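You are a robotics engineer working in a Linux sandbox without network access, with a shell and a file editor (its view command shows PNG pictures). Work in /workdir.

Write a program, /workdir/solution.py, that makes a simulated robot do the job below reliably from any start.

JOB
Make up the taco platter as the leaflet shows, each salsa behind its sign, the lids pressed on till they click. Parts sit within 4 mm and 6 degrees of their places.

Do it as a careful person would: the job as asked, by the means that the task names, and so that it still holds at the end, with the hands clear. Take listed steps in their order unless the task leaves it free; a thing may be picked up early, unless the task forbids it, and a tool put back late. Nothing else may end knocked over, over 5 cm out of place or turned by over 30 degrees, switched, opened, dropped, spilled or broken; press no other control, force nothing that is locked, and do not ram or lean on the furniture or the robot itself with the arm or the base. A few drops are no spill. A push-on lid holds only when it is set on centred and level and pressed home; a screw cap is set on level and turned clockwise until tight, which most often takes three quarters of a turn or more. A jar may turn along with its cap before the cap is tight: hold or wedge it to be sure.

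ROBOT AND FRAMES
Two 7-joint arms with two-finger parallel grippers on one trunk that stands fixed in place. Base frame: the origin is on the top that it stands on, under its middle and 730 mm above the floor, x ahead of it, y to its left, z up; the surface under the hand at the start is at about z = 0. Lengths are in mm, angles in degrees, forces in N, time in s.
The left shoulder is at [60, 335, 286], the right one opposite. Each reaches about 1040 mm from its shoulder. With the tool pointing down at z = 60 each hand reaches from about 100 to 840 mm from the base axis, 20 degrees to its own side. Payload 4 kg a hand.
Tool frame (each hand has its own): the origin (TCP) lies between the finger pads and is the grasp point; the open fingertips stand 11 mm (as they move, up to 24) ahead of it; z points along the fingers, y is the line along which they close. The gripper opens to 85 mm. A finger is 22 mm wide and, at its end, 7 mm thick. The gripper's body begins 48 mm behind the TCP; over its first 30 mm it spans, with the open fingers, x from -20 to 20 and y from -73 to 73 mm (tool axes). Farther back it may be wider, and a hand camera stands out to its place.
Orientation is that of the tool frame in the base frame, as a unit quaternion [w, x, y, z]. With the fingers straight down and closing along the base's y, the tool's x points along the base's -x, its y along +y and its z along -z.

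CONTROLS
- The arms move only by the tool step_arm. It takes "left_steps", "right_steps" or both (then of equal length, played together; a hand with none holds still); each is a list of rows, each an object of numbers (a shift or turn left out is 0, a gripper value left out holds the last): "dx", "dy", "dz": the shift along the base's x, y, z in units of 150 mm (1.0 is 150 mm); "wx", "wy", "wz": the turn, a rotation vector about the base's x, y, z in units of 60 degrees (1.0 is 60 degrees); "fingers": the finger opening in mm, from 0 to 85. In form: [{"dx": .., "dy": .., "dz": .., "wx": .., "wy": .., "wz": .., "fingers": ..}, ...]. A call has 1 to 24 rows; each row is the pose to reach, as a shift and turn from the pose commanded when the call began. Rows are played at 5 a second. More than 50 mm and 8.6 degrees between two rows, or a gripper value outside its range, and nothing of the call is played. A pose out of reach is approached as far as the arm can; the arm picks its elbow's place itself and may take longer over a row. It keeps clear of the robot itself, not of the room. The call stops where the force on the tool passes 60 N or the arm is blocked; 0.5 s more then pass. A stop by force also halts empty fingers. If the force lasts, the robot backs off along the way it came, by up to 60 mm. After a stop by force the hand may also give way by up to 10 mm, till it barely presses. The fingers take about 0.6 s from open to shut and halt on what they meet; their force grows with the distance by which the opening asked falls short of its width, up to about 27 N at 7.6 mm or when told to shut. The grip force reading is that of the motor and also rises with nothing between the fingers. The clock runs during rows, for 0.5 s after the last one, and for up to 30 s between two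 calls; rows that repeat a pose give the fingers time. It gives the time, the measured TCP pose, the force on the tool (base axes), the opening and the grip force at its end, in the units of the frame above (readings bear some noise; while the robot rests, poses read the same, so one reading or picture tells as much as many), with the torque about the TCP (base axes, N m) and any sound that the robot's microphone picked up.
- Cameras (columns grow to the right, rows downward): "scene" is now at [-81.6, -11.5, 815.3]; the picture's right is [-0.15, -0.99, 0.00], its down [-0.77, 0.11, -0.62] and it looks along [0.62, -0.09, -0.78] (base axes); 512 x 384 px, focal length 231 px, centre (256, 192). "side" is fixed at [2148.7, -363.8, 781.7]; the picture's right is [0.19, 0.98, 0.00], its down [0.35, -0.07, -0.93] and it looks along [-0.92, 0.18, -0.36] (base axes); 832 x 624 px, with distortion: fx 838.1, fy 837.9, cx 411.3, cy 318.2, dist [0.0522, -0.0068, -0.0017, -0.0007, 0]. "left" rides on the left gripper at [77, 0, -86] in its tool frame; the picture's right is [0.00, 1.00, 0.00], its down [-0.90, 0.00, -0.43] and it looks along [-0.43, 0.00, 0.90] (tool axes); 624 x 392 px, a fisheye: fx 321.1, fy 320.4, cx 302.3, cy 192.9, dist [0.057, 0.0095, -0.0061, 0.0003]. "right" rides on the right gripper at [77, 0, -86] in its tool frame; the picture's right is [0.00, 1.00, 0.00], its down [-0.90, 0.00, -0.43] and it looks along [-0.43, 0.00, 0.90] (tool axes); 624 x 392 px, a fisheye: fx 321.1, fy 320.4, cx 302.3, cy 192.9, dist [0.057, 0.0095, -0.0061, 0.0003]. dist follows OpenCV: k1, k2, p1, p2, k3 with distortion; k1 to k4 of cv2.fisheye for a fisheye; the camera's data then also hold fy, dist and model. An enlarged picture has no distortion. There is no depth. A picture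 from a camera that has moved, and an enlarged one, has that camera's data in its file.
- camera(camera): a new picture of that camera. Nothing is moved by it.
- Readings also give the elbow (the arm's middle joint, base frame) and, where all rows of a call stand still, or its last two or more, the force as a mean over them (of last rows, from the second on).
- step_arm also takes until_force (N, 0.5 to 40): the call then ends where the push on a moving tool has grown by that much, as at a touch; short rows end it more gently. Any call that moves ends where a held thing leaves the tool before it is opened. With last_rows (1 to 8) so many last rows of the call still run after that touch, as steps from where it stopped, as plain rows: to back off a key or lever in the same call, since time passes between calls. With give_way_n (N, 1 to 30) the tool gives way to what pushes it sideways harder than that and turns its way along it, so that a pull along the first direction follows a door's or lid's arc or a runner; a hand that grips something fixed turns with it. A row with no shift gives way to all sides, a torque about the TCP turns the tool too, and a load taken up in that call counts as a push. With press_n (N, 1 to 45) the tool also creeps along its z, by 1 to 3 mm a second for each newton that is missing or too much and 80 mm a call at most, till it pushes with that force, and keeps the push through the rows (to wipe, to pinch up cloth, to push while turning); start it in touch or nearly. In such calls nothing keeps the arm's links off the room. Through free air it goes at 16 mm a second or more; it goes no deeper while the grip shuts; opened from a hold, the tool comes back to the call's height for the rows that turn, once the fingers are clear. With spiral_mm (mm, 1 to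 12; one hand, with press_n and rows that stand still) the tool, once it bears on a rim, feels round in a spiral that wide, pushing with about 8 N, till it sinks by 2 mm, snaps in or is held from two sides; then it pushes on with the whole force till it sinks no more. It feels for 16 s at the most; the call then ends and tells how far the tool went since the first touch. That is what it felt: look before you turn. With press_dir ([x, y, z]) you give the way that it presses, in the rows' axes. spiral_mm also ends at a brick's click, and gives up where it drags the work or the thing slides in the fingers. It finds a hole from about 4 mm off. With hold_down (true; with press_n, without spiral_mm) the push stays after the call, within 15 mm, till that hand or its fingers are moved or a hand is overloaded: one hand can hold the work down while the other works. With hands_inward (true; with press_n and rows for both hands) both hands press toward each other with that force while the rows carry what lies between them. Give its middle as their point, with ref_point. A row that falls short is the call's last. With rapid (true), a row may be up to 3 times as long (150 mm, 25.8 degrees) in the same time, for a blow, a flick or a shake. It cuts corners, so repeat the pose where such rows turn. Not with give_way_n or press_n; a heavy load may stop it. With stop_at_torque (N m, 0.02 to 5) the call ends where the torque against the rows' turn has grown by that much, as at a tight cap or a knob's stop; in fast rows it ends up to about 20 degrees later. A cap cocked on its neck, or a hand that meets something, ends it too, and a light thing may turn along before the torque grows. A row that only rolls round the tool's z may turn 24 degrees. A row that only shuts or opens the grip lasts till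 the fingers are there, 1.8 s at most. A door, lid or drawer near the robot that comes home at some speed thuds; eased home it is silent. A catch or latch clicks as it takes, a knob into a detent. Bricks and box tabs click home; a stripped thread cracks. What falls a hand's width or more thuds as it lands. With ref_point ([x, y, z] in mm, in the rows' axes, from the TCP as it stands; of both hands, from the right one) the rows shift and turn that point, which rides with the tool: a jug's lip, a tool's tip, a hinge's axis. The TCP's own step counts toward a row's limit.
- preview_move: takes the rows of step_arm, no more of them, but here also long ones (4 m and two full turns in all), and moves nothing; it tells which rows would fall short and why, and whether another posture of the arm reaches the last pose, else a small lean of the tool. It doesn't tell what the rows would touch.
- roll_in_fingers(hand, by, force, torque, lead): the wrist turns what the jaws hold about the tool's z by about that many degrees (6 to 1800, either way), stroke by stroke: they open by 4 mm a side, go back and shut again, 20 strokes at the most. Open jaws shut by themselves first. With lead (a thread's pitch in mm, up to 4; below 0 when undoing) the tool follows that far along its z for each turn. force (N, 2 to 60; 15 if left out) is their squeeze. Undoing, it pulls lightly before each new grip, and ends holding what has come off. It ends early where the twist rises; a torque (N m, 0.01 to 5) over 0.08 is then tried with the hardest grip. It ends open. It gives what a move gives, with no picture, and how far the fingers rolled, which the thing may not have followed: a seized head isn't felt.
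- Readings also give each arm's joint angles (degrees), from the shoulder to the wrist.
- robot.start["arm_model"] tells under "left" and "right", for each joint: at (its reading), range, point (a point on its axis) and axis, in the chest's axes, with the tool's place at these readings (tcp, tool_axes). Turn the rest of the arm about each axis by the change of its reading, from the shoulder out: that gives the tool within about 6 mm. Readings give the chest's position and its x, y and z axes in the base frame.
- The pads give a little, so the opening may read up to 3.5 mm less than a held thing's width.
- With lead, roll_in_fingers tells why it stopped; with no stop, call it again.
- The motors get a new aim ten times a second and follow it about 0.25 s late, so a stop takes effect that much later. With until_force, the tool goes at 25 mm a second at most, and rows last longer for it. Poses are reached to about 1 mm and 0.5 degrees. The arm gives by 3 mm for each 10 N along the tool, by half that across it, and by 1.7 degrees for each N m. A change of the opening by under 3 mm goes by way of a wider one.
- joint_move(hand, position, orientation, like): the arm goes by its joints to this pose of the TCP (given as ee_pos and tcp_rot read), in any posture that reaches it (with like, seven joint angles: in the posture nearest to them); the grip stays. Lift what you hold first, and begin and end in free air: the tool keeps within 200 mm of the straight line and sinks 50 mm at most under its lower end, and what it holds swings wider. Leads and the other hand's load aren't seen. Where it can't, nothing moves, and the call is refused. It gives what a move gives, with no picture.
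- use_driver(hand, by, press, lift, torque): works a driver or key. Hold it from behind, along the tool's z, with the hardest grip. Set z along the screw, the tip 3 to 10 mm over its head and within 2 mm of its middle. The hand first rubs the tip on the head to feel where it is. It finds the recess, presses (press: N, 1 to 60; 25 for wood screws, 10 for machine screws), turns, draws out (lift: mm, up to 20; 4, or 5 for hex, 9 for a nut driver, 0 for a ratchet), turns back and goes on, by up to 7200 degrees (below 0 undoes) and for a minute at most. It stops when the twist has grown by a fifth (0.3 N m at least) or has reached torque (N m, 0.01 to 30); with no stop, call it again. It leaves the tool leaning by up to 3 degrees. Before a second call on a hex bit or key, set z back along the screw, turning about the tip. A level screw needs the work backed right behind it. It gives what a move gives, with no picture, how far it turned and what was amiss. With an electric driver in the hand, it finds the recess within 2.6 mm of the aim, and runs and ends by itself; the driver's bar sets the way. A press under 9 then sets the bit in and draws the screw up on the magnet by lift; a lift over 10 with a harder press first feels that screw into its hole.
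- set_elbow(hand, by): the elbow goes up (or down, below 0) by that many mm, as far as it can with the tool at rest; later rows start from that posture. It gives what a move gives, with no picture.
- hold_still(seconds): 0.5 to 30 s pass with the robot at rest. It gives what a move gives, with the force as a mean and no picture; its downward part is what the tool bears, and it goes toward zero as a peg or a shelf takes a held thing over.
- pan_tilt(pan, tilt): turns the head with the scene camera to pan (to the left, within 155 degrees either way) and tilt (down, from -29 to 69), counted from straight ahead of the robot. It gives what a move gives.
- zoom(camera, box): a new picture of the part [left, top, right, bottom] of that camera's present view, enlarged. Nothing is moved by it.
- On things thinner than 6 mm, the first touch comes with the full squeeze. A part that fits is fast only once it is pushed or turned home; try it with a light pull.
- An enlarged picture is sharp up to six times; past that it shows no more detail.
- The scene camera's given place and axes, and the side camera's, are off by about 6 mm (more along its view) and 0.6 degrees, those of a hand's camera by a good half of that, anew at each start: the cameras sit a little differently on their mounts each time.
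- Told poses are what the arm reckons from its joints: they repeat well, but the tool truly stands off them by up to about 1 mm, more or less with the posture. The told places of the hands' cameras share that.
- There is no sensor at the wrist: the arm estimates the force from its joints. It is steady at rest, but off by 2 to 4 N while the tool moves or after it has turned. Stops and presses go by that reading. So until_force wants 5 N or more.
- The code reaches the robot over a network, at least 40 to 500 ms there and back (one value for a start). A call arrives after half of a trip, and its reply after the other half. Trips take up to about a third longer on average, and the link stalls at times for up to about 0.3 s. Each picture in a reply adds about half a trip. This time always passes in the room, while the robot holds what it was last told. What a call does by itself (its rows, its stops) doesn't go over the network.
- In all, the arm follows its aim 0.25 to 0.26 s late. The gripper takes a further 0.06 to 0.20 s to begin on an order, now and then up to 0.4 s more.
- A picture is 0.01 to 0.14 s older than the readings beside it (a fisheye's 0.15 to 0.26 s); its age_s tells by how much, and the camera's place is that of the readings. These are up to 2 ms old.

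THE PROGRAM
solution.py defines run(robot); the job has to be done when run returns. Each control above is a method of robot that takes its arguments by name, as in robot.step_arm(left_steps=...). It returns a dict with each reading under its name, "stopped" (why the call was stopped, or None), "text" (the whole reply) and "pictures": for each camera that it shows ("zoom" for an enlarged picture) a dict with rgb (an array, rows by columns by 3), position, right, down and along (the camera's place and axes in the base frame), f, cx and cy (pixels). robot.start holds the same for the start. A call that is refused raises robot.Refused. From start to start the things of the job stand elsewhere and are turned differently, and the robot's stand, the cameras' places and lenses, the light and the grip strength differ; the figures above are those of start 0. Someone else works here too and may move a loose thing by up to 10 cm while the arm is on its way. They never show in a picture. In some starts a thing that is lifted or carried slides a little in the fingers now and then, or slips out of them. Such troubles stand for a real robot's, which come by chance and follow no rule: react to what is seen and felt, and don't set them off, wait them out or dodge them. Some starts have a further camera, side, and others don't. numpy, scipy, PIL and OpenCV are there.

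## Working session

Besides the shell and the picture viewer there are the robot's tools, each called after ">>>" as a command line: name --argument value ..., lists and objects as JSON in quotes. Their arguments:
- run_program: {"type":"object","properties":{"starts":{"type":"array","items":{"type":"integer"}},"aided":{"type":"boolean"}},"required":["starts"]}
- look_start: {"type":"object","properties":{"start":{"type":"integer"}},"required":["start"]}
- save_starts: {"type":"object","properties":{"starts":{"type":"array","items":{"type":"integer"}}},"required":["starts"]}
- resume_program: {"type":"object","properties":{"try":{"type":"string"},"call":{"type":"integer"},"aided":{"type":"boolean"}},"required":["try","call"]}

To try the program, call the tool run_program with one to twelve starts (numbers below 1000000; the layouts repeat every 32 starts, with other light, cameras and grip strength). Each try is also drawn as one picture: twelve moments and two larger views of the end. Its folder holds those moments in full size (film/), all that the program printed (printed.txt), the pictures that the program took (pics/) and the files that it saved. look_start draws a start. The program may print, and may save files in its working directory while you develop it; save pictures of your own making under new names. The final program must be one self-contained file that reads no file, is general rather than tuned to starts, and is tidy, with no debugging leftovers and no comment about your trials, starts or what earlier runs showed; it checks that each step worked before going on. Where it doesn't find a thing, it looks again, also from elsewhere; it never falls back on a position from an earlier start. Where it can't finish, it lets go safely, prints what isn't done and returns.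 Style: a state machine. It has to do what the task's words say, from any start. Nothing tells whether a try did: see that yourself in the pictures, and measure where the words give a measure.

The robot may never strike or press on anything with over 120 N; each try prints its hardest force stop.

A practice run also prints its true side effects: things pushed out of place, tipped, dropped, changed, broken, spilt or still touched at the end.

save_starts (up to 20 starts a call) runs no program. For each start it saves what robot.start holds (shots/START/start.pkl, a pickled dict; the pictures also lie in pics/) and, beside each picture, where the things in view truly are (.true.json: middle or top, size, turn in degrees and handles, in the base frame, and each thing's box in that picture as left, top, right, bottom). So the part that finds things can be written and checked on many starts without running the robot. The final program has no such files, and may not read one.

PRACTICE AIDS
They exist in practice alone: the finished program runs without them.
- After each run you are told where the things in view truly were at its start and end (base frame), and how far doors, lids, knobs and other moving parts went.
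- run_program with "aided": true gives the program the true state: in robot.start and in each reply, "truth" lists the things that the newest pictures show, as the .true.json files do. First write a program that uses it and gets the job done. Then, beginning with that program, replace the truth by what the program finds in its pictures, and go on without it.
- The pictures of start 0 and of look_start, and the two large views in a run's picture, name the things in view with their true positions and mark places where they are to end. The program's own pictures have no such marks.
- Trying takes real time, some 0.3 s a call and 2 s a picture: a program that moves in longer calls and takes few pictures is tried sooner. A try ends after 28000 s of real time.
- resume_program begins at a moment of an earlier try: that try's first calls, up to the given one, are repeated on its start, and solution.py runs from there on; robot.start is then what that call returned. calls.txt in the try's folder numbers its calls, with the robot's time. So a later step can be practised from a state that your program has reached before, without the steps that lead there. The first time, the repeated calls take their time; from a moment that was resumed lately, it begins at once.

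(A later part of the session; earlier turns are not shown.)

```bash
cd /workdir && cat src/e_world.py src/f_survey.py
```

```text
# ---------------------------------------------------------------- the bench and what is on it

# Extents about the board's middle: (x from, x to), (y from, y to).
BENCH = ((-430.0, 160.0), (-575.0, 548.0))
MAT = ((-240.0, 130.0), (-470.0, 465.0))
COUNTER_Y, COUNTER_TOP = 564.0, 175.0
AREAS = [(x, y) for y in (-370.0, 0.0, 360.0) for x in (-250.0, 10.0)]
AREA_HALF = np.array([175.0, 215.0])
REACHES = (6, 5, 4, 3, 2, 1.5, 1, 1)


class Solid:
    """A convex obstacle. `slack` is how much nearer than usual the fingers may come to it."""

    def __init__(self, planes, corners, slack=0.0):
        self.planes, self.slack = planes, slack
        self.low, self.high = corners.min(0), corners.max(0)

    @classmethod
    def around(cls, corners, slack=0.0):
        return cls(hull_planes(corners), corners, slack)


def clearance(solids, balls, enough=40.0):
    """The smallest gap between the balls (x, y, z, radius) and the solids, up to `enough`."""
    least = enough
    for solid in solids:
        outside = np.maximum(solid.low - balls[:, :3], balls[:, :3] - solid.high).max(1) - balls[:, 3]
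        near = outside < least - solid.slack
        if near.any():
            gaps = (balls[near, :3] @ solid.planes[:, :3].T + solid.planes[:, 3]).max(1) - balls[near, 3]
            least = min(least, float(np.maximum(gaps, outside[near]).min()) + solid.slack)
    return least


def carry_balls(matrix, balls):
    return np.column_stack([carry(matrix, balls[:, :3]), balls[:, 3]])


def gripper_solids(tool, *openings):
    """A gripper with its wrist and its camera, as an obstacle for the other."""
    hulls = [hull for opening in openings for hull in gripper_hulls(opening, 0.0)]
    hulls += [drum_corners([(46, -310), (46, -75)]), box_corners((30, 102), (-48, 48), (-124, -84))]
    return [Solid.around(carry(tool, hull)) for hull in hulls]


class Thing:
    """A loose part: where it was last seen, where it was last set down, and the place that it fills."""

    def __init__(self, kind, pose):
        self.kind, self.pose = kind, pose
        self.seat = self.place = None

    @property
    def middle(self):
        return carry(self.pose, self.kind.middle)

    @property
    def tilt(self):
        return angle_between(self.pose[:3, 2], Z)

    @property
    def foot(self):
        return float(carry(self.pose, self.kind.corners)[:, 2].min())

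    def fall(self):
        """Takes a thing that lies on its side as one of the fallen kind."""
        self.kind, self.pose, self.seat = FALLEN[self.kind], FALLEN[self.kind].like(self.pose), None
        return self

    def restore(self):
        if isinstance(self.kind, Fallen):
            self.kind, self.pose, self.seat = self.kind.proper, self.pose @ self.kind.own, None

    def surroundings(self, margin):
        corners = carry(self.pose, self.kind.corners)
        return np.vstack([corners + margin * way for way in (X, -X, Y, -Y)])

    def solids(self):
        moved = inverse(self.pose)
        return [Solid(planes @ moved, carry(self.pose, hull)) for planes, hull in zip(self.kind.planes, self.kind.hulls)]


class World:
    """What is known of the bench, and the ways through the air above it."""

    def __init__(self, board):
        self.board = board
        self.leaflet = None
        self.things = []
        self.doubts = []
        self.other_hand = []

    def forget(self, thing):
        """Strikes a thing off, and remembers that it could not be taken where it seemed to be."""
        if thing in self.things:
            self.things.remove(thing)
            self.doubts.append(thing.middle)

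    def on_board(self, x, y, z=0.0):
        return self.board @ frame((x, y, z))

    def on_bench(self, x, y, height=0.0):
        return carry(self.board, (x, y, height - BOARD_TOP))

    def level_under(self, point, margin=0.0):
        """The height of what a thing rests on at a point, with the mat taken as wider by a margin."""
        x, y, _ = carry(inverse(self.board), point)
        if abs(x) < 110 and abs(y) < 170:
            return BOARD_TOP
        return MAT_TOP if all(low - margin < value < high + margin for value, (low, high) in zip((x, y), MAT)) else 0.0

    def fixtures(self):
        def block(x, y, z, slack=0.0):
            return Solid.around(carry(self.board, box_corners(x, y, np.array(z) - BOARD_TOP)), slack)

        solids = [block((-900, BENCH[0][1]), BENCH[1], (-40, 0), 3.0),
                  block(*MAT, (-40, MAT_TOP), 3.0),
                  block((-110, 110), (-170, 170), (-40, BOARD_TOP), 3.0),
                  block((SLOT_X - 6.5, SLOT_X + 6.5), (-142, 142), (0, BOARD_TOP + SLOT_HEIGHT)),
                  block((-1200, 900), (-900, BENCH[1][0]), (-40, 1500), -4.0),
                  block((-1200, 260), (COUNTER_Y, 1200), (-40, COUNTER_TOP), -4.0),
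                  block((-1200, 260), (COUNTER_Y + 45, 1200), (-40, COUNTER_TOP + 100), -4.0)]
        if self.leaflet is None:
            solids.append(block((-520, -300), (-330, 330), (0, 265)))
        else:
            card = carry(self.leaflet, box_corners((0,), (-212, 212), (0, 300)))
            solids.append(Solid.around(np.vstack([card, card * (1, 1, 0) - (0, 0, 5)]), -4.0))
        return solids

    def movables(self, *ignored):
        return self.other_hand + [solid for thing in self.things if thing not in ignored for solid in thing.solids()]

    def solids(self, *ignored):
        return self.fixtures() + self.movables(*ignored)

    def vacant(self, thing, solids):
        """Whether a thing would lie on the bench with its core clear of the solids."""
        x, y, _ = carry(inverse(self.board), thing.middle)
        level = self.level_under(thing.middle, 8.0)
        rise, berth = (16, 1) if level == BOARD_TOP else (12, 9)
        low = max(thing.foot, level) + rise
        core = np.array([(*thing.middle[:2], z, 0.0) for z in (low, max(low, thing.middle[2]))])
        return BENCH[0][0] < x < BENCH[0][1] and BENCH[1][0] < y < BENCH[1][1] and clearance(solids, core) > berth

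    def masked(self, shot, *ignored):
        """The shot with the known things, apart from the ignored ones, as blinds."""
        shot = copy.copy(shot)
        shot.blinds = shot.blinds + [solid.planes for solid in self.movables(*ignored)]
        return shot

    def travel(self, hand, goal, fingers=None, load=None, ignored=()):
        """Takes the tool to a pose, with the elbow up and the joints unwound for a long way."""
        hand.lift_elbow()
        if hand.wound and np.linalg.norm(goal[:2, 3] - hand.tool[:2, 3]) > 130:
            bearing = -hand.outward * np.clip(-hand.outward * hand.bearing(hand.tool), 10, 40)
            self.glide(hand, hand.raised(bearing, 345), fingers, load, ignored)
            hand.lift_elbow()
            for inward, reach in ((15, 420), (25, 460), (5, 440), (35, 400)):
                with contextlib.suppress(Setback):
                    if hand.wound:
                        hand.unwind(hand.raised(-hand.outward * inward, reach))
        self.glide(hand, goal, fingers, load, ignored)
        hand.lift_elbow()

    def glide(self, hand, goal, fingers, load, ignored):
        """Takes the tool to a pose by the lowest clear way. `load` is points held, in the tool frame."""
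        start, solids = hand.tool, self.solids(*ignored)
        body = np.vstack([gripper_balls(opening) for opening in {hand.opening, hand.opening if fingers is None else fingers}])
        if load is not None:
            body = np.vstack([body, np.column_stack([load, np.zeros(len(load))])])

        def room(poses):
            return clearance(solids, np.vstack([part for pose in poses for part in (carry_balls(pose, body), hand.arm_balls(pose))]))

        if room([goal]) < -5:
            raise Setback(f"no room for the {hand.side} hand")
        wanted = min(10.0, room([start]) - 1, room([goal]) - 1)
        limit = max(1.0, hand.strain(start), hand.strain(goal)) + 0.1
        x, y, _ = carry(inverse(self.board), (start[:3, 3] + goal[:3, 3]) / 2)
        open_air = self.on_bench(np.clip(x, -140, -40), np.clip(y, -400, 400), min(start[2, 3], goal[2, 3]))
        detours = [[], [frame(start[:3, 3], goal[:3, :3])], [frame(goal[:3, 3], start[:3, :3])],
                   [frame(open_air, start[:3, :3]), frame(open_air, goal[:3, :3])]]
        best = (-np.inf, None)
        for lift, detour in sorted(itertools.product((0, 15, 30, 50, 75, 105, 140, 190, 260), range(4)),
                                   key=lambda option: option[0] + 35 * option[1]):
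            level = min(start[2, 3], goal[2, 3]) + lift
            way = [shifted(pose, max(level - pose[2, 3], 0) * Z) for pose in [start] + detours[detour] + [goal]] + [goal]
            way = [pose for before, pose in zip([start] + way, way) if not np.allclose(before, pose, atol=1e-3)] or [goal]
            poses = hand.through(way, 20.0)
            merit = min(room(poses), wanted) - 40 * max(0.0, max(hand.strain(pose) for pose in poses) - limit)
            best = max(best, (merit, way), key=lambda option: option[0])
            if merit >= wanted:
                break
        if room(hand.through(best[1], 20.0)) < min(wanted, 0.0) - 2:
            raise Setback(f"no clear way for the {hand.side} hand")
        hand.move(*best[1], fingers=fingers)

    def vantage(self, hand, target, distance, yaws=None, leans=(-12, 0, 12, 24, 36), above=9.0, like=None):
        """The handiest clear tool pose from which the camera sees a point, turned `like` the present one or another."""
        solids, body, like = self.solids(), gripper_balls(85.0), hand.tool if like is None else like
        yaws = lean_and_yaw(like[:3, :3])[1] + np.arange(-180, 180, 20) if yaws is None else yaws

        def cost(option):
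            pose, lean = option
            turning = abs(hand.twist(pose) - hand.twist(like))
            room = clearance(solids, np.vstack([carry_balls(pose, body), hand.arm_balls(pose)]))
            return (100 * max(0.0, hand.strain(pose) - 0.6) + 2 * max(0.0, 25 - room) + 0.1 * turning + 0.1 * abs(lean)
                    + 0.3 * max(0.0, 14 - hand.slope(pose)))

        return min(((hand.viewpoint(target, distance, yaw, lean, above), lean) for yaw in yaws for lean in leans), key=cost)[0]


def find_board(shots):
    """The board's rough pose: the best fit of its rectangle to the wood colour in a picture."""
    cell, best = 4.0, (0.0, None)
    x, y = np.meshgrid(np.arange(200, 1000, cell), np.arange(-600, 600, cell), indexing="ij")
    for shot in shots:
        pixels = shot.project(np.stack([x, y, np.full_like(x, BOARD_TOP)], -1))
        rgb, seen = shot.sample(pixels, 0.7), shot.holds(pixels)
        grey = np.median(rgb[seen], axis=0)
        wood = np.float32(has_colour(rgb / grey * 128, "wood") & seen)
        for yaw in np.arange(-20, 21, 2.0):
            grid = np.stack(np.meshgrid(*[np.arange(-60, 61) * cell] * 2, indexing="ij"), -1)
            outside = (np.abs(grid @ turn(Z, yaw)[:2, :2]) - (110, 170)).max(-1)
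            kernel = np.float32((outside <= 0) * 1.0 - (outside > 0) * (outside < 30))
            score = cv2.filter2D(wood, -1, kernel / (outside <= 0).sum(), borderType=cv2.BORDER_CONSTANT)
            at = np.unravel_index(np.argmax(score), score.shape)
            if score[at] > best[0]:
                best = (score[at], frame((x[at], y[at], BOARD_TOP), turn(Z, yaw)))
    return best[1] if best[0] > 0.45 else None


def balance(shot, world):
    """Colour gains that make the mat around the board a middle grey."""
    ring = [world.on_bench(-130, y, MAT_TOP) for y in range(-200, 201, 25)]
    ring += [world.on_bench(x, y, MAT_TOP) for x in range(-110, 111, 20) for y in (-195, 190)]
    ring = np.array(ring)[unblocked(shot, np.array(ring))]
    return np.median(shot.sample(shot.project(ring), 1.5), axis=0) if len(ring) > 8 else None


def judge(kind, shots, pose):
    """How well the pictures bear out a thing at a pose; above zero it counts as seen."""
    edges, count = edge_support(kind.outline, shots, pose)
    if count < 24:
        return -1.0
    return edges - kind.least_support - 1.5 * max(0.0, 0.7 - colour_support(kind.outline, shots, pose))


def settle(kind, shots, start, world):
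    """Fits a thing that rests somewhere, preferring it level on the bench. Returns its merit and its pose."""
    free = fit(kind.outline, shots, start, (8, 8, 6, 10, 10, 6), REACHES)
    tilt, nearest = angle_between(free[:3, 2], Z), min((0.0, MAT_TOP, BOARD_TOP), key=lambda z: abs(z - free[2, 3]))
    options = [(0.14 if tilt < 7 and abs(free[2, 3] - nearest) < 7 else 0.04, free)]
    if tilt < 25:
        top = carry(free, kind.height * Z)
        sight, expected = top - shots[-1].camera[:3, 3], world.level_under(top)
        for level in {expected, nearest}:
            foot = top + sight * (level + kind.height - top[2]) / sight[2] - kind.height * Z
            if abs(level - free[2, 3]) < 18:
                pose = frame(foot, turn_between(free[:3, 2], Z) @ free[:3, :3])
                options.append((0.06 * (level != expected), fit(kind.outline, shots, pose, (8, 8, 0.5, 0.3, 0.3, 6), REACHES[2:])))
    doubt, merit, pose = max(((doubt, judge(kind, shots, pose), pose) for doubt, pose in options),
                             key=lambda option: option[1] - option[0])
    return merit - min(doubt, 0.04), kind.righted(pose, shots[-1])


def detect(kind, plans, world, count, solids):
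    """The likeliest things of a kind that the plans show clear of the solids, as (merit, pose)."""
    found = []
    for tilt in kind.tilts():
        searches = [plan.search(kind.outline, kind.attitudes(tilt), min(0.6 * kind.radius, 25)) for plan in plans]
        starts = ((shot, start) for _, shot, start in heapq.merge(*searches, key=lambda option: -option[0])
                  if world.vacant(Thing(kind, start), solids))
        found += [settle(kind, [shot], start, world) for shot, start in itertools.islice(starts, 2 * count + 2)]
    found = [(merit, pose) for merit, pose in found if merit > 0 and -12 < Thing(kind, pose).foot < 90]
    return sorted(found, key=lambda option: -option[0])


def measure(thing, shots, world):
    """Finds a thing anew close to where it is thought to be; the last picture has to show it. Returns the merit."""
    kind, shots = thing.kind, [world.masked(shot, thing) for shot in shots]
    options = [settle(kind, shots, thing.pose, world)]
    for rock in kind.rocks if thing.seat is not None else ():
        start = thing.seat @ frame(rotation=turn(Y, rock))
        pose = fit(kind.outline, shots, start, kind.sway, REACHES[2:] if rock else (8,) + REACHES, thing.seat[:3, :3])
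        options.append((judge(kind, shots, pose) + 0.1, pose))
    if max(merit for merit, _ in options) < 0.2:
        plan = Plan(shots[-1], thing.middle, kind.radius + 35, thing.foot)
        options += [settle(kind, shots, pose, world) for _, pose in detect(kind, [plan], world, 1, [])[:3]]
    merit, pose = max(options, key=lambda option: option[0])
    if min(merit + 0.1 * (len(shots) > 1), judge(kind, shots[-1:], pose) + 0.05) < 0:
        raise Setback(f"the {kind.title} is not seen where it was")
    thing.pose = kind.turned_like(pose, thing.pose)
    return merit


def find_leaflet(shot, world):
    """The leaflet's pose and its order of salsas, or None where they cannot be made out."""
    def posed(x, y, yaw):
        return frame(world.on_bench(x, y, 3.0), world.board[:3, :3] @ turn(Z, yaw) @ turn(Y, -LEAFLET_LEAN))

    grey = cv2.GaussianBlur(shot.rgb.mean(2), (0, 0), 2.0)
    offsets = LEAFLET.inward * np.sign(LEAFLET.tint[:, :1]) * 7.0
    shifts = np.array([(x, y, 0) for x in np.arange(-420, -200, 7.0) for y in np.arange(-200, 201, 7.0)])
    options = []
    for yaw in np.arange(-30, 31, 3.0):
        light, dark = (shot.project(carry(posed(0, 0, yaw), LEAFLET.point + way * offsets)
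                                    + (shifts @ world.board[:3, :3].T)[:, None]).astype(np.float32) for way in (1, -1))
        step = cv2.remap(grey, light, None, cv2.INTER_LINEAR) - cv2.remap(grey, dark, None, cv2.INTER_LINEAR)
        score = (np.clip(step, -40, 40) * (shot.holds(light) & shot.holds(dark))).mean(1)
        options.append((score.max(), yaw, shifts[np.argmax(score)]))
    for _, yaw, shift in sorted(options, key=lambda option: -option[0])[:3]:
        pose = fit(LEAFLET, [shot], posed(shift[0], shift[1], yaw), (15, 15, 2, 0.3, 1, 5), (14, 10, 7, 5, 3, 2, 2))
        cups = carry(pose, DRAWN_CUPS)
        if edge_support(LEAFLET, [shot], pose)[0] < 0.4 or not unblocked(shot, cups).all():
            continue
        colours = shot.sample(shot.project(cups), 1.5)
        colours /= colours.sum(1, keepdims=True)
        inks = np.array([(0.52, 0.26, 0.22), (0.33, 0.44, 0.23), (0.48, 0.34, 0.18), (0.34, 0.34, 0.32)])
        gaps = np.linalg.norm(colours[:, None] - inks, axis=2)
        places, salsas = linear_sum_assignment(gaps)
        if gaps[places, salsas].max() < 0.11:
            return pose, [SALSAS[k] for k in salsas]
    return None


# ---------------------------------------------------------------- getting to know the bench

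KIT = [(RACK, 1), (RAIL, 1), (TACO, 3), (LIME, 2), (LID, 4)] + [(kind, 1) for kind in (*CUPS.values(), *SIGNS.values())]
SURVEY_YAWS = ((-20, 0, 20), (-80, -60, 60, 80), (-130, -110, 110, 130))


class Scout:
    """Moves the hand cameras about to calibrate them and to find things."""

    def __init__(self, rig):
        self.rig = rig
        self.world = None
        self.order = None
        self.working = None
        self.calibrated = []
        self.misses = 0

    def find_bench(self):
        shot = Shot(self.rig.robot.start["pictures"]["scene"])
        for hand in self.rig.hands.values():
            hand.move(shifted(hand.tool, max(0.0, 335 - hand.tool[2, 3]) * Z), fingers=85)
        board = find_board([shot])
        for pan in (0, 20, -20):
            if board is None:
                self.rig.call("pan_tilt", pan=pan, tilt=50)
                shots = [Shot(self.rig.call("camera", camera="scene")["pictures"]["scene"])]
                board = find_board(shots + [hand.look() for hand in self.rig.hands.values()])
        if board is None:
            raise Setback("the serving board is not in sight")
        self.world = World(board)

    def park(self, hand):
        self.world.travel(hand, frame((470, hand.outward * 372, 335), aimed(0.0)), fingers=85)

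    def back_off(self):
        """Takes the working hand up out of trouble and parks it."""
        hand = self.working
        hand.play(hand.through([shifted(hand.tool, np.clip(260 - hand.tool[2, 3], 1, 80) * Z)], 20.0))
        self.park(hand)

    def engage(self, hand):
        """Makes room for a hand by parking the other."""
        if self.working is not hand:
            self.park(next(other for other in self.rig.hands.values() if other is not hand))
            self.working = hand

    def calibrate(self, hand):
        """Finds how the camera truly sits on the hand, from views of the board all round."""
        self.engage(hand)
        world, out, shots = self.world, hand.outward, []
        for x, y, yaw, lean in ((-120, 150, -135, 0), (-70, -10, -75, 0), (-140, -40, -10, 18), (-90, 190, 55, 0)):
            pose = frame(world.on_bench(x, out * y, 245), aimed(out * yaw, lean))
            while hand.strain(pose) > 0.5 and np.linalg.norm(pose[:2, 3] - hand.shoulder[:2]) > 450:
                pose = shifted(pose, -10 * heading(hand.bearing(pose)))
            world.travel(hand, pose, fingers=85)
            shots.append(hand.look(carry(world.board, box_corners((-115, 115), (-175, 175), (0,)))))
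        greys = [grey for grey in (balance(shot, world) for shot in shots) if grey is not None]
        if greys:
            hand.gains = hand.gains * 128 / np.median(greys, axis=0)
        for shot in shots:
            plan = Plan(shot, world.board[:3, 3], 220.0, BOARD_TOP)
            yaw = azimuth(world.board[:3, 0])
            for _, _, start in itertools.islice(plan.search(BOARD, [spin(yaw + k) for k in range(-4, 5)], 30), 1):
                board = fit(BOARD, shots, start, (8, 8, 0.1, 0.02, 0.02, 2), (8, 6, 5, 4, 3, 2, 2, 1.2, 1, 0.8),
                            mount_spread=(3, 3, 3, 0.4, 0.4, 0.4))
                if edge_support(BOARD, shots, board)[0] > 0.5:
                    return self.agree(hand, frame(np.r_[board[:2, 3], BOARD_TOP], turn(Z, azimuth(board[:3, 0]))))
                hand.mount[:] = np.eye(4)
        raise Setback(f"the {hand.side} camera could not make out the board")

    def agree(self, hand, board):
        """Takes the board as the first hand finds it, and shifts the second hand's readings to match."""
        if self.calibrated:
            hand.offset = self.world.board[:3, 3] - board[:3, 3]
            hand.aim = shifted(hand.aim, hand.offset)
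            board = stepped(board, step_between(board, self.world.board) * (1, 1, 1, 0.5, 0.5, 0.5))
        self.world.board = board
        self.calibrated.append(hand)

    def read_leaflet(self, hand):
        self.engage(hand)
        for x, y in ((-160, 0), (-130, 70), (-130, -70), (-100, 0)):
            self.world.travel(hand, frame(self.world.on_bench(x, y, 250), aimed(0.0, -8.0)), fingers=85)
            found = find_leaflet(hand.look(), self.world)
            if found:
                self.world.leaflet, self.order = found
                return
        raise Setback("the leaflet could not be read")

    def view_area(self, centre, half, distance, yaws=None):
        hand = self.rig.hands["left" if centre[1] > self.world.board[1, 3] else "right"]
        self.engage(hand)
        self.world.travel(hand, self.world.vantage(hand, centre, distance, yaws), fingers=85)
        return hand.look(centre + box_corners((-half[0], half[0]), (-half[1], half[1]), (0,)))

    def missing(self, kind):
        return dict(KIT)[kind] - sum(thing.kind is kind for thing in self.world.things)

    def enter(self, plans, witnesses=()):
        """Adds the missing things that the plans show, and that the witnesses' pictures bear out."""
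        world = self.world
        for kind in [kind for kind, _ in KIT if self.missing(kind)]:
            found = detect(kind, plans, world, self.missing(kind), world.solids())
            if witnesses:
                found = [settle(kind, [world.masked(shot) for shot in witnesses], pose, world) for _, pose in found[:4]]
            things = [(merit, Thing(kind, kind.turned_like(pose, world.board))) for merit, pose in found if merit > 0]
            looks = self.missing(kind) + 2
            for merit, thing in sorted(things, key=lambda option: self.doubt(option[1]) - option[0]):
                if self.missing(kind) and world.vacant(thing, world.solids()):
                    sure = merit - self.doubt(thing) > 0.2
                    looks -= not sure
                    if sure or looks >= 0 and self.confirm(thing):
                        world.things.append(thing)

    def confirm(self, thing):
        """Whether a closer look bears out a thing that was seen only faintly; each vain search lowers the bar."""
        try:
            shot = self.view_area(thing.middle, np.full(2, thing.kind.radius + 25), 215 + 0.6 * thing.kind.radius)
            if measure(thing, [shot], self.world) > 0.12 - 0.04 * self.misses:
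                return True
        except Setback as setback:
            print(f"Second look: {setback}.")
        self.world.doubts.append(thing.middle)
        return False

    def doubt(self, thing):
        return 0.15 * sum(np.linalg.norm(thing.middle - point) < 30 for point in self.world.doubts)

    def take_stock(self, yaws, areas=AREAS):
        """Looks over the bench for whatever is missing."""
        centres = [self.world.on_bench(x, y, MAT_TOP) for x, y in areas]
        shots = [self.view_area(centre, AREA_HALF, 400.0, yaws) for centre in centres]
        self.enter([Plan(shot, centre, AREA_HALF + 60, MAT_TOP / 2) for shot, centre in zip(shots, centres)])

    def look_round(self, point):
        """Looks from two sides for whatever is missing near a point, on the bench or on top of other things."""
        centre, half = np.r_[point[:2], MAT_TOP], np.full(2, 165.0)
        shots = [self.view_area(centre, half, 330.0)]
        yaw = lean_and_yaw(shots[0].tool[:3, :3])[1]
        shots.append(self.view_area(centre, half, 330.0, yaw + np.array([-100, -80, -60, 60, 80, 100])))
        self.enter([Plan(shot, centre, half + 40, level) for shot in shots for level in (6.0, 34.0, 62.0)], shots)

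    def clutter(self, side):
        """Points, as balls, where the mat on one side of the board does not look bare."""
        centre, half = self.world.on_bench(-60, side * 240, MAT_TOP), np.array([200.0, 250.0])
        plan = Plan(self.view_area(centre, half, 430.0, (-20, 0, 20)), centre, half, MAT_TOP)
        rough = (plan.strength((0, 0, 0)).max(0) > 0.45) | (plan.pooled(~plan.seen) > 0)
        rough[[0, -1]] = rough[:, [0, -1]] = True
        points = plan.low + np.argwhere(rough) * plan.CELL
        return np.column_stack([points, np.full(len(points), MAT_TOP + 18), np.zeros(len(points))])
```

```bash
cd /workdir && cat src/g_grips.py src/h_porter.py
```

```text
# ---------------------------------------------------------------- choosing how to hold a thing

CRUISE, WORST_GRIP = 96.0, 60.0


class Place:
    """Where a thing is to rest: an offset from a landmark, which is another place or the board.

    `lip` is how far above its seat the thing first meets what guides it in.
    """

    def __init__(self, name, kind, offset, lip, landmark=None):
        self.name, self.kind, self.offset, self.lip, self.landmark = name, kind, offset, lip, landmark
        self.thing = None

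    def pose(self, world):
        return (world.board if self.landmark is None else self.landmark.thing.pose) @ self.offset


def stopover(world, kind, pose):
    return Place("stopover", kind, inverse(world.board) @ pose, SLOT_HEIGHT)


class Grip:
    """One way to take a thing and set it down: `hold` is the tool's pose in the thing's frame.

    The spins turn that frame about its own axis; the gaps are the fingers' room on either side.
    """

    def __init__(self, cost, hand, hold, take, put):
        self.cost, self.hand, self.hold = cost, hand, hold
        (self.take_spin, self.take_gap), (self.put_spin, self.put_gap) = take, put


def hold_on(kind, contact, lean):
    """The tool's pose on a thing, with the pads' lowest corner at its floor and close under the contact."""
    rotation = aimed(0.0, lean)
    sin, cos, way = np.sin(np.radians(abs(lean))), np.cos(np.radians(lean)), 1.0 if lean >= 0 else -1.0
    depth = (contact[2] - kind.floor - 11 * sin) / cos
    ahead = max(depth * sin - 11 * cos, -2.5 * cos / max(sin, 1e-6))
    corner = np.array([contact[0] + way * ahead, contact[1], kind.floor])
    return frame(corner - rotation @ (-way * 11, 0, tip_depth(kind.width)), rotation)


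@functools.cache
def holds(kind, contacts, rolls=(0.0,)):
    """The tool's poses on a kind of thing with their costs, the straightest first."""
    count, found = int(kind.most_lean / 5), []
    shares = np.arange(-count, count + 1) / max(count, 1)
    for share, contact, roll, side in itertools.product(shares, contacts, rolls, (0, 180) if isinstance(kind, Fallen) else (0,)):
        lean, contact = share * kind.most_lean, turn(Z, side) @ contact
        rolled = frame(contact, turn(X, roll)) @ frame(-contact)
        found.append((6 * share ** 2 + 0.04 * max(0.0, -lean) + abs(roll), spin(side) @ rolled @ hold_on(kind, contact, lean)))
    return sorted(found, key=lambda option: option[0])


def lifted(tool, rise):
    """The tool raised in the plane of its pads."""
    way = Z - tool[:3, 1] * np.clip(tool[2, 1], -0.5, 0.5)
    return shifted(tool, way * rise / way[2])


def over(tool, load=None):
    """The tool raised until its fingers and its load clear everything that stands on the bench."""
    points = np.array([(x, y, 24.0) for x in (-11, 11) for y in (-45, 45)])
    lowest = carry(tool, points if load is None else np.vstack([points, load]))[:, 2].min()
    return lifted(tool, max(CRUISE - lowest, 12.0))


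def drawn_back(tool, by=65.0):
    return tool @ frame((0, 0, -by))


def rate(hand, tool, width, load, solids):
    """The cost of gripping or letting go at a tool pose, and the gap that the fingers can open by."""
    high = over(tool, load)
    strain = max(hand.strain(tool), hand.strain(high))
    if strain > 1:
        return np.inf, 0.0
    ramp = [lifted(tool, rise) for rise in (0, 10, 22, 40)] + [high]
    fixed = np.vstack([carry_balls(tool, gripper_balls(width)), hand.arm_balls(tool), hand.arm_balls(high)])
    best = (np.inf, 0.0)
    for gap in (9.0, 6.0, 3.5):
        body = gripper_balls(width + 2 * gap)
        room = clearance(solids, np.vstack([fixed] + [carry_balls(pose, body) for pose in ramp]), 4.0)
        if room > -3:
            best = min(best, (6 * strain ** 2 + 0.35 * (9 - gap) + 0.7 * (4 - room) ** 2, gap))
        if room >= 4:
            break
    return best


def best_spin(hand, kind, hold, pose, spins, solids, bound, laden=False):
    """The cost of holding a thing at a pose, with its best spin and gap; None for these where it exceeds the bound."""
    options, load = [], carry(inverse(hold), kind.corners) if laden else None
    for degrees in spins if bound > 0 else ():
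        tool = pose @ spin(degrees) @ hold
        ease = 0.006 * abs(hand.twist(tool)) + (angle_between(tool[:3, 2], -Z) / 40) ** 2 + 20 * tool[2, 1] ** 2
        ease += 0.04 * max(0.0, 12 - hand.slope(shifted(tool, 90 * Z)))
        options.append((ease + 6 * hand.strain(tool) ** 2, ease, degrees, tool))
    found = (bound, None)
    for least, ease, degrees, tool in sorted(options, key=lambda option: option[0]):
        if least < found[0]:
            cost, gap = rate(hand, tool, kind.width, load, solids)
            found = min(found, (cost + ease, (degrees, gap)), key=lambda option: option[0])
    return found


def shunned(hand, hold, failed):
    return sum(2.0 for grip in failed if grip.hand is hand and angle_apart(grip.hold, hold) < 8)


def plan_grip(hands, thing, target, solids, failed=()):
    """The best grip by which one hand can bring a thing to a pose, or None; it shuns grips like the failed ones."""
    kind, best = thing.kind, None
    for (base, hold), hand in itertools.product(holds(kind, kind.grip_at, kind.rolls), hands):
        base += shunned(hand, hold, failed)
        bound = (best.cost if best else WORST_GRIP) - base
        put_cost, put = best_spin(hand, kind, hold, target, kind.spins(), solids, bound, laden=True)
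        take_cost, take = best_spin(hand, kind, hold, thing.pose, kind.spins(), solids, bound - put_cost)
        if take:
            best = Grip(base + put_cost + take_cost, hand, hold, take, put)
    return best


class Handover:
    """Plans how one hand picks up a fallen thing and the other takes it over to bring it to a pose."""
    GAP, COST = 7.0, 3.0

    def __init__(self, world, giver, taker, kind, target, solids):
        self.giver, self.taker, self.kind, self.solids = giver, taker, kind, solids
        self.point = np.array([np.clip(world.board[0, 3] - 185, 400, 500), 0.0, 180.0])
        self.puts = []
        for base, hold in holds(kind.proper, kind.proper.catch_at or kind.proper.grip_at):
            cost, put = best_spin(taker, kind.proper, hold, target, kind.proper.spins(), solids, WORST_GRIP, laden=True)
            self.puts += [(base + cost, hold, put)] * (put is not None)
        self.puts.sort(key=lambda option: option[0])

    def pick(self, thing, failed):
        """The giver's best grip, or None."""
        takes, best = [], None
        for base, hold in holds(self.kind, self.kind.grip_at) if self.puts else ():
            cost, take = best_spin(self.giver, self.kind, hold, thing.pose, [0.0], self.solids, WORST_GRIP)
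            takes += [(base + cost + shunned(self.giver, hold, failed), hold, take)] * (take is not None)
        for cost, hold, take in sorted(takes, key=lambda option: option[0]):
            catch, _ = self.catch(hold, (best.cost if best else WORST_GRIP) - self.COST - cost)
            if catch:
                best = Grip(self.COST + cost + catch.cost, self.giver, hold, take, (0.0, self.GAP))
        return best

    def catch(self, given, bound=WORST_GRIP):
        """The taker's best grip on a thing that the giver holds at `given`, and the giver's tool pose for it."""
        proper, given, best = self.kind.proper, inverse(self.kind.own) @ given, (None, None)
        hindrance = gripper_solids(given, self.kind.width, self.kind.width + 2 * self.GAP)
        body = np.vstack([gripper_balls(proper.width), gripper_balls(proper.width + 2 * self.GAP)])
        for (base, hold, put), degrees in itertools.product(self.puts, proper.spins()):
            caught = spin(degrees) @ hold
            room = clearance(hindrance, carry_balls(caught, body), 12.0) if base < bound else 0.0
            for yaw in (0, -20, 20, -40, 40) if room > 3 else ():
                meeting = self.meeting(given, caught, yaw)
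                cost = base + 0.03 * abs(yaw) + 0.08 * (12 - room) ** 2
                if cost < bound:
                    cost += self.effort(self.giver, meeting @ given) + self.effort(self.taker, meeting @ caught)
                if cost < bound:
                    bound, best = cost, (Grip(cost, self.taker, hold, (degrees, self.GAP), put), meeting @ given)
        return best

    def meeting(self, given, caught, yaw):
        """The thing's pose at which both tools lean alike, each toward its own side."""
        up, across = unit(-given[:3, 2] - caught[:3, 2]), unit(caught[:3, 2] - given[:3, 2]) * self.giver.outward
        return frame(self.point, turn(Z, yaw) @ np.array([np.cross(across, up), across, up]))

    def effort(self, hand, tool):
        strain = max(hand.strain(tool), hand.strain(drawn_back(tool)))
        if strain > 0.9 or clearance(self.solids, np.vstack([carry_balls(tool, gripper_balls(85.0)), hand.arm_balls(tool)])) < 10:
            return np.inf
        return 6 * strain ** 2 + 0.006 * abs(hand.twist(tool))


def bare_spots(world, kind, clutter, solids):
    """Poses in which a thing can rest on the bare mat, the roomiest first and none much like another."""
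    found = []
    for x, y in itertools.product(np.arange(MAT[0][0] + 45, MAT[0][1] - 40, 20), np.arange(MAT[1][0] + 50, MAT[1][1] - 45, 20)):
        point = world.on_bench(x, y, MAT_TOP)
        inside = np.all((point[:2] > clutter[:, :2].min(0)) & (point[:2] < clutter[:, :2].max(0)))
        if inside and clearance(solids, np.r_[point[:2], MAT_TOP + 12, 0.0][None]) > 5:
            near = clutter[np.linalg.norm(clutter[:, :2] - point[:2], axis=1) < kind.radius + 50]
            for attitude in kind.attitudes(kind.tilts()[0], 45.0):
                pose = frame(point, world.board[:3, :3]) @ attitude
                room = clearance(Thing(kind, pose).solids(), near, 45.0) if len(near) else 45.0
                found += [(room - 0.02 * abs(y), pose)] * (room > 10)
    spots = []
    for _, pose in sorted(found, key=lambda option: -option[0]):
        if all(np.linalg.norm(pose[:3, 3] - spot[:3, 3]) > 90 or angle_apart(pose, spot) > 20 for spot in spots):
            spots.append(pose)
    return spots


def platter(order):
    """The places of the platter, in the order of the leaflet's steps."""
    rack = Place("rack", RACK, frame((*RACK_AT, 0)), PIN_HEIGHT)
    rail = Place("rail", RAIL, frame((*RAIL_AT, 0)), PIN_HEIGHT)
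    tacos = [Place(f"taco {k + 1}", TACO, frame((0, y, 3)), 28.0, rack) for k, y in enumerate(VALLEYS[::-1])]
    limes = [Place(f"lime {k + 1}", LIME, frame((x, y, 0)), 7.0) for k, (x, y) in enumerate(RINGS[::-1])]
    cups = [Place(f"{colour} cup", CUPS[colour], frame((0, y, 0)), 14.0, rail) for colour, y in zip(order, STATIONS)]
    lids = [Place(f"lid of the {cup.name}", LID, frame((0, 0, LID_SEAT)), 9.0, cup) for cup in cups]
    signs = [Place(f"{colour} sign", SIGNS[colour], frame((SLOT_X, y, 0)), SLOT_HEIGHT) for colour, y in zip(order, STATIONS)]
    return [rack, rail] + tacos + limes + cups + lids + signs


# ---------------------------------------------------------------- taking and placing

def misfit(thing, seat):
    """How far a thing is from a seat, as a share of what is accepted."""
    pose = thing.kind.turned_like(thing.pose, seat)
    shift = np.linalg.norm(carry(pose, thing.kind.middle) - carry(seat, thing.kind.middle))
    return max(shift / 3.0, angle_apart(pose, seat) / 4.0)


class Porter:
    """Carries one thing to one place.

    `held` is the thing's pose in the tool frame while it is gripped; `skew` takes the board to where
    the arm finds it in its posture over the place.
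    """

    def __init__(self, scout, thing, place, grip, failed):
        self.scout, self.world, self.hand = scout, scout.world, grip.hand
        self.thing, self.kind, self.place, self.grip, self.failed = thing, thing.kind, place, grip, failed
        self.held = self.origin = self.seat = None
        self.skew = np.eye(4)

    @property
    def load(self):
        return carry(self.held, self.kind.corners)

    @property
    def holding(self):
        return self.held is not None and self.kind.width - self.kind.squeeze + 1.2 < self.hand.opening < self.kind.width + 4

    def replan(self):
        return plan_grip([self.hand], self.thing, self.place.pose(self.world), self.world.solids(self.thing), self.failed)

    def approach(self):
        """Measures the thing from two sides and ends above it, with the grip that suits it then."""
        thing, kind, world, hand = self.thing, self.kind, self.world, self.hand
        self.scout.engage(hand)
        tool = thing.pose @ spin(self.grip.take_spin) @ self.grip.hold
        leans = np.clip(-lean_and_yaw(tool[:3, :3])[0][1], -10, 30) + np.array([0, -12, 12])
        world.travel(hand, world.vantage(hand, thing.middle, 190 + 0.6 * kind.radius, None, leans, 14.0, tool), fingers=85)
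        far = hand.look(thing.surroundings(30))
        measure(thing, [far], world)
        for _ in range(3):
            grip = self.replan()
            if grip is None:
                raise Setback(f"the {kind.title} cannot be gripped as planned")
            self.grip, planned = grip, thing.pose
            hand.set_fingers(kind.width + 2 * grip.take_gap)
            world.travel(hand, over(thing.pose @ spin(grip.take_spin) @ grip.hold))
            measure(thing, [far, hand.look(thing.surroundings(15))], world)
            if misfit(thing, planned) < 2.5:
                break
        self.origin = thing.pose = thing.pose @ spin(grip.take_spin)

    def take(self):
        self.hand.move(over(self.thing.pose @ self.grip.hold))
        self.close_on()
        self.rise(self.load)
        self.check_grip()

    def close_on(self):
        """Goes in gently, sees that the thing is between the fingers and grips it."""
        thing, kind, hand = self.thing, self.kind, self.hand
        goal = thing.pose @ self.grip.hold
        hand.feel(7.0, (goal, 5.0))
        if np.linalg.norm(step_between(goal, hand.tool)[:3]) > 3.5:
            raise Setback(f"the fingers met something at the {kind.title}")
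        if kind.floor < 1:
            hand.feel(5.5, (shifted(goal, -12 * Z), 1.2))
            goal[2, 3] = hand.tool[2, 3] + tip_depth(kind.width) - tip_depth(hand.opening) + kind.floor
        hand.trim(goal)
        shot = self.world.masked(hand.look(thing.surroundings(10)), thing)
        if edge_support(kind.outline, [shot], fit(kind.outline, [shot], thing.pose, (2, 2, 2, 2, 2, 2), (3, 2, 1.5, 1)))[0] < 0.25:
            raise Setback(f"the {kind.title} is not between the fingers")
        hand.set_fingers(kind.width - kind.squeeze)
        self.held = inverse(hand.tool) @ thing.pose
        self.held[1, 3] = inverse(self.grip.hold)[1, 3]
        self.check_grip()

    def check_grip(self):
        if not self.holding:
            raise Setback(f"the {self.kind.title} is not in the grip")

    def rise(self, load=None):
        """Goes straight up till all is clear of the bench, or as far as the arm reaches."""
        hand = self.hand
        start, clear = hand.tool, shifted(hand.tool, 18 * Z)
        top = shifted(clear, max(1.0, over(start, load)[2, 3] - clear[2, 3]) * Z)
        limit = max(1.0, hand.strain(clear))
        hand.run(hand.between(start, clear, 7.0) + [pose for pose in hand.between(clear, top, 16.0) if hand.strain(pose) <= limit])

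    def see_load(self, shot):
        """Finds how the thing sits in the fingers, in which it may have slid."""
        outline, start, axes = self.kind.gripped(self.hand.opening), shot.tool @ self.held, shot.tool[:3, :3]
        options = []
        for spread, reaches, doubt in (((0.6, 0.5, 0.5, 0.4, 0.5, 0.5), (1.5, 1, 1), 0.0),
                                       ((2, 0.5, 3, 1.0, 5, 1.0), (4, 3, 2, 1.5, 1, 1), 0.04),
                                       ((8, 0.5, 8, 1.0, 14, 1.0), (12, 10, 8, 6, 4, 3, 2, 1.5, 1, 1), 0.1)):
            pose = fit(outline, [shot], start, spread, reaches, axes)
            options.append((edge_support(outline, [shot], pose)[0] - doubt, pose))
        support, pose = max(options, key=lambda option: option[0])
        if support < 0.25:
            raise Setback(f"the {self.kind.title} sits badly in the fingers")
        self.held, self.thing.pose = inverse(shot.tool) @ pose, pose

    def see_place(self, shots):
        """Finds the place anew from the board and its landmark, as this camera sees them from here."""
        world, landmark = self.world, self.place.landmark and self.place.landmark.thing

        def refit(outline, start, spread, *ignored):
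            views = [world.masked(shot, self.thing, *ignored) for shot in shots]
            for view in views if self.kind is not LID else ():
                view.blinds += [solid.planes for solid in Thing(self.kind, view.tool @ self.held).solids()]
            pose = fit(outline, views, start, spread, (3, 2, 1.5, 1, 0.8))
            support, count = edge_support(outline, views, pose)
            return (pose if support > 0.25 else start), (support > 0.25 or count < 40)

        pose, seen = refit(BOARD, world.board, (2, 2, 0.7, 0.15, 0.15, 0.5))
        self.skew = pose @ inverse(world.board)
        if landmark:
            pose, seen_too = refit(landmark.kind.outline, self.skew @ landmark.pose, (1.5, 1.5, 0.5, 0.15, 0.15, 0.4), landmark)
            seen = seen or seen_too
        if not seen and self.place.name != "stopover":
            raise Setback(f"the place of the {self.place.name} is not seen where it was")
        return pose @ self.place.offset

    def tool_for(self, seat, across=0.0):
        """The tool's pose when the thing is in a seat, or a little beside it."""
        return seat @ frame(across * X) @ inverse(self.held)

    def hover(self, across):
        """Brings the thing close above its seat, by what the camera shows of both."""
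        thing, hand, shots = self.thing, self.hand, []
        for _ in range(4):
            self.check_grip()
            shots.append(hand.look(np.vstack([Thing(self.kind, pose).surroundings(45) for pose in (self.seat, hand.tool @ self.held)])))
            self.see_load(shots[-1])
            self.seat = self.see_place(shots[-2:]) @ spin(self.grip.put_spin)
            self.held = inverse(shots[-1].tool) @ self.kind.turned_like(thing.pose, self.seat)
            goal = shifted(self.tool_for(self.seat, across), (self.place.lip + 4) * Z)
            off = np.linalg.norm(carry(shots[-1].tool, self.load) - carry(goal, self.load), axis=1).max()
            if off > 0.5:
                hand.move(goal, pace=15.0)
                hand.trim(goal)
            if off < 1.2:
                break

    def put(self):
        """Carries the thing over and lowers it until it is felt to rest in its seat."""
        hand, world = self.hand, self.world
        self.seat, hand.rig.sounds = self.place.pose(world) @ spin(self.grip.put_spin), ""
        world.travel(hand, over(self.tool_for(self.seat), self.load), load=self.load, ignored=[self.thing])
        for across in self.kind.gropes + (0.0, 0.0):
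            self.hover(across)
            goal = self.tool_for(self.seat, across)
            hand.feel(5.5, (shifted(goal, 3 * Z), 3.0), (shifted(goal, -9 * Z), 1.2))
            self.check_grip()
            if self.clicked or hand.tool[2, 3] - goal[2, 3] < min(0.55 * self.place.lip, 6.0) and self.press_home(goal):
                return
            hand.move(shifted(goal, (self.place.lip + 4) * Z), pace=6.0)
        raise Setback(f"the {self.kind.title} does not go into its place")

    @property
    def clicked(self):
        """Whether a lid has been heard to snap onto its cup."""
        return self.kind is LID and self.seat is not None and any(word in self.hand.rig.sounds for word in ("snap", "click"))

    def press_home(self, goal):
        """Presses a lid until it clicks; other things need no pressing."""
        if self.kind is not LID or self.place.landmark is None:
            return True
        for force in (8.0, 14.0, 22.0, 32.0):
            if not self.clicked:
                self.hand.feel(force, (shifted(goal, -(8 + 0.6 * force) * Z), 1.5))
        return self.clicked

    def let_go(self):
        hand = self.hand
        if self.held is not None:
            self.thing.pose, self.held = hand.tool @ self.held, None
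            hand.set_fingers(max(hand.opening + 6, self.kind.width + 2 * self.grip.put_gap))
        self.rise()

    def release(self):
        """Lets go and returns whether the thing is seen to stay in its seat."""
        thing, hand = self.thing, self.hand
        self.let_go()
        thing.pose = thing.seat = self.kind.turned_like(self.seat, self.place.pose(self.world))
        if not self.clicked:
            measure(thing, [hand.look(thing.surroundings(25))], self.world)
        seated = misfit(thing, self.seat) < 1
        thing.pose, thing.seat = inverse(self.skew) @ thing.pose, inverse(self.skew) @ thing.seat
        return seated

    def put_back(self):
        """Sets the thing down where it was taken."""
        if self.origin is None:
            raise Setback("it came from the other hand")
        hand = self.hand
        for goal in [self.tool_for(self.origin, across) for across in self.kind.gropes]:
            self.rise(self.load)
            self.world.travel(hand, over(goal), load=self.load, ignored=[self.thing])
            hand.trim(over(goal))
            hand.feel(5.5, (shifted(goal, 14 * Z), 5.0), (shifted(goal, -6 * Z), 2.0))
            if hand.tool[2, 3] - goal[2, 3] < 6 or not self.holding:
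                break
        self.let_go()

    def set_down(self):
        """Lowers the thing onto whatever is under it."""
        hand = self.hand
        hand.feel(5.5, (shifted(hand.tool, -(carry(hand.tool, self.load)[:, 2].min() + 4) * Z), 4.0))
        self.let_go()


class Giver(Porter):
    """Picks up a fallen thing and hands it over, so that the other hand holds it the right way up."""

    def __init__(self, scout, thing, place, grip, failed, handover):
        super().__init__(scout, thing, place, grip, failed)
        self.kind, self.handover, self.taker = handover.kind, handover, None

    def replan(self):
        return self.handover.pick(self.thing, self.failed)

    def approach(self):
        self.thing.fall()
        super().approach()

    def present(self):
        """Holds the thing out to the other hand, and returns the grip for that hand."""
        for _ in range(2):
            self.see_load(self.hand.look(Thing(self.kind, self.hand.tool @ self.held).surroundings(25)))
            grip, tool = self.handover.catch(inverse(self.held))
            if grip is None:
                raise Setback(f"the {self.kind.title} cannot be handed over as it sits in the fingers")
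            self.world.travel(self.hand, tool, load=self.load, ignored=[self.thing])
            self.check_grip()
        self.thing.pose = self.hand.tool @ self.held
        return grip

    def hand_over(self):
        """Has the other hand grip the thing; if that fails, that hand leaves again and this one still holds it."""
        thing, world, grip = self.thing, self.world, self.present()
        other = grip.hand
        thing.restore()
        thing.pose = thing.pose @ spin(grip.take_spin)
        taker = Porter(self.scout, thing, self.place, grip, self.failed)
        world.other_hand = gripper_solids(self.hand.tool, self.hand.opening + 3)
        try:
            world.travel(other, drawn_back(thing.pose @ grip.hold), fingers=taker.kind.width + 2 * grip.take_gap)
            taker.close_on()
        except Setback:
            self.withdraw(taker)
            raise
        finally:
            world.other_hand = []
        return taker

    def withdraw(self, porter):
        """Opens one of the two hands and takes it away from the other."""
        porter.held = None
        porter.hand.set_fingers(porter.kind.width + 2 * Handover.GAP)
        porter.hand.move(drawn_back(porter.hand.tool), pace=12.0)
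        self.scout.park(porter.hand)
```

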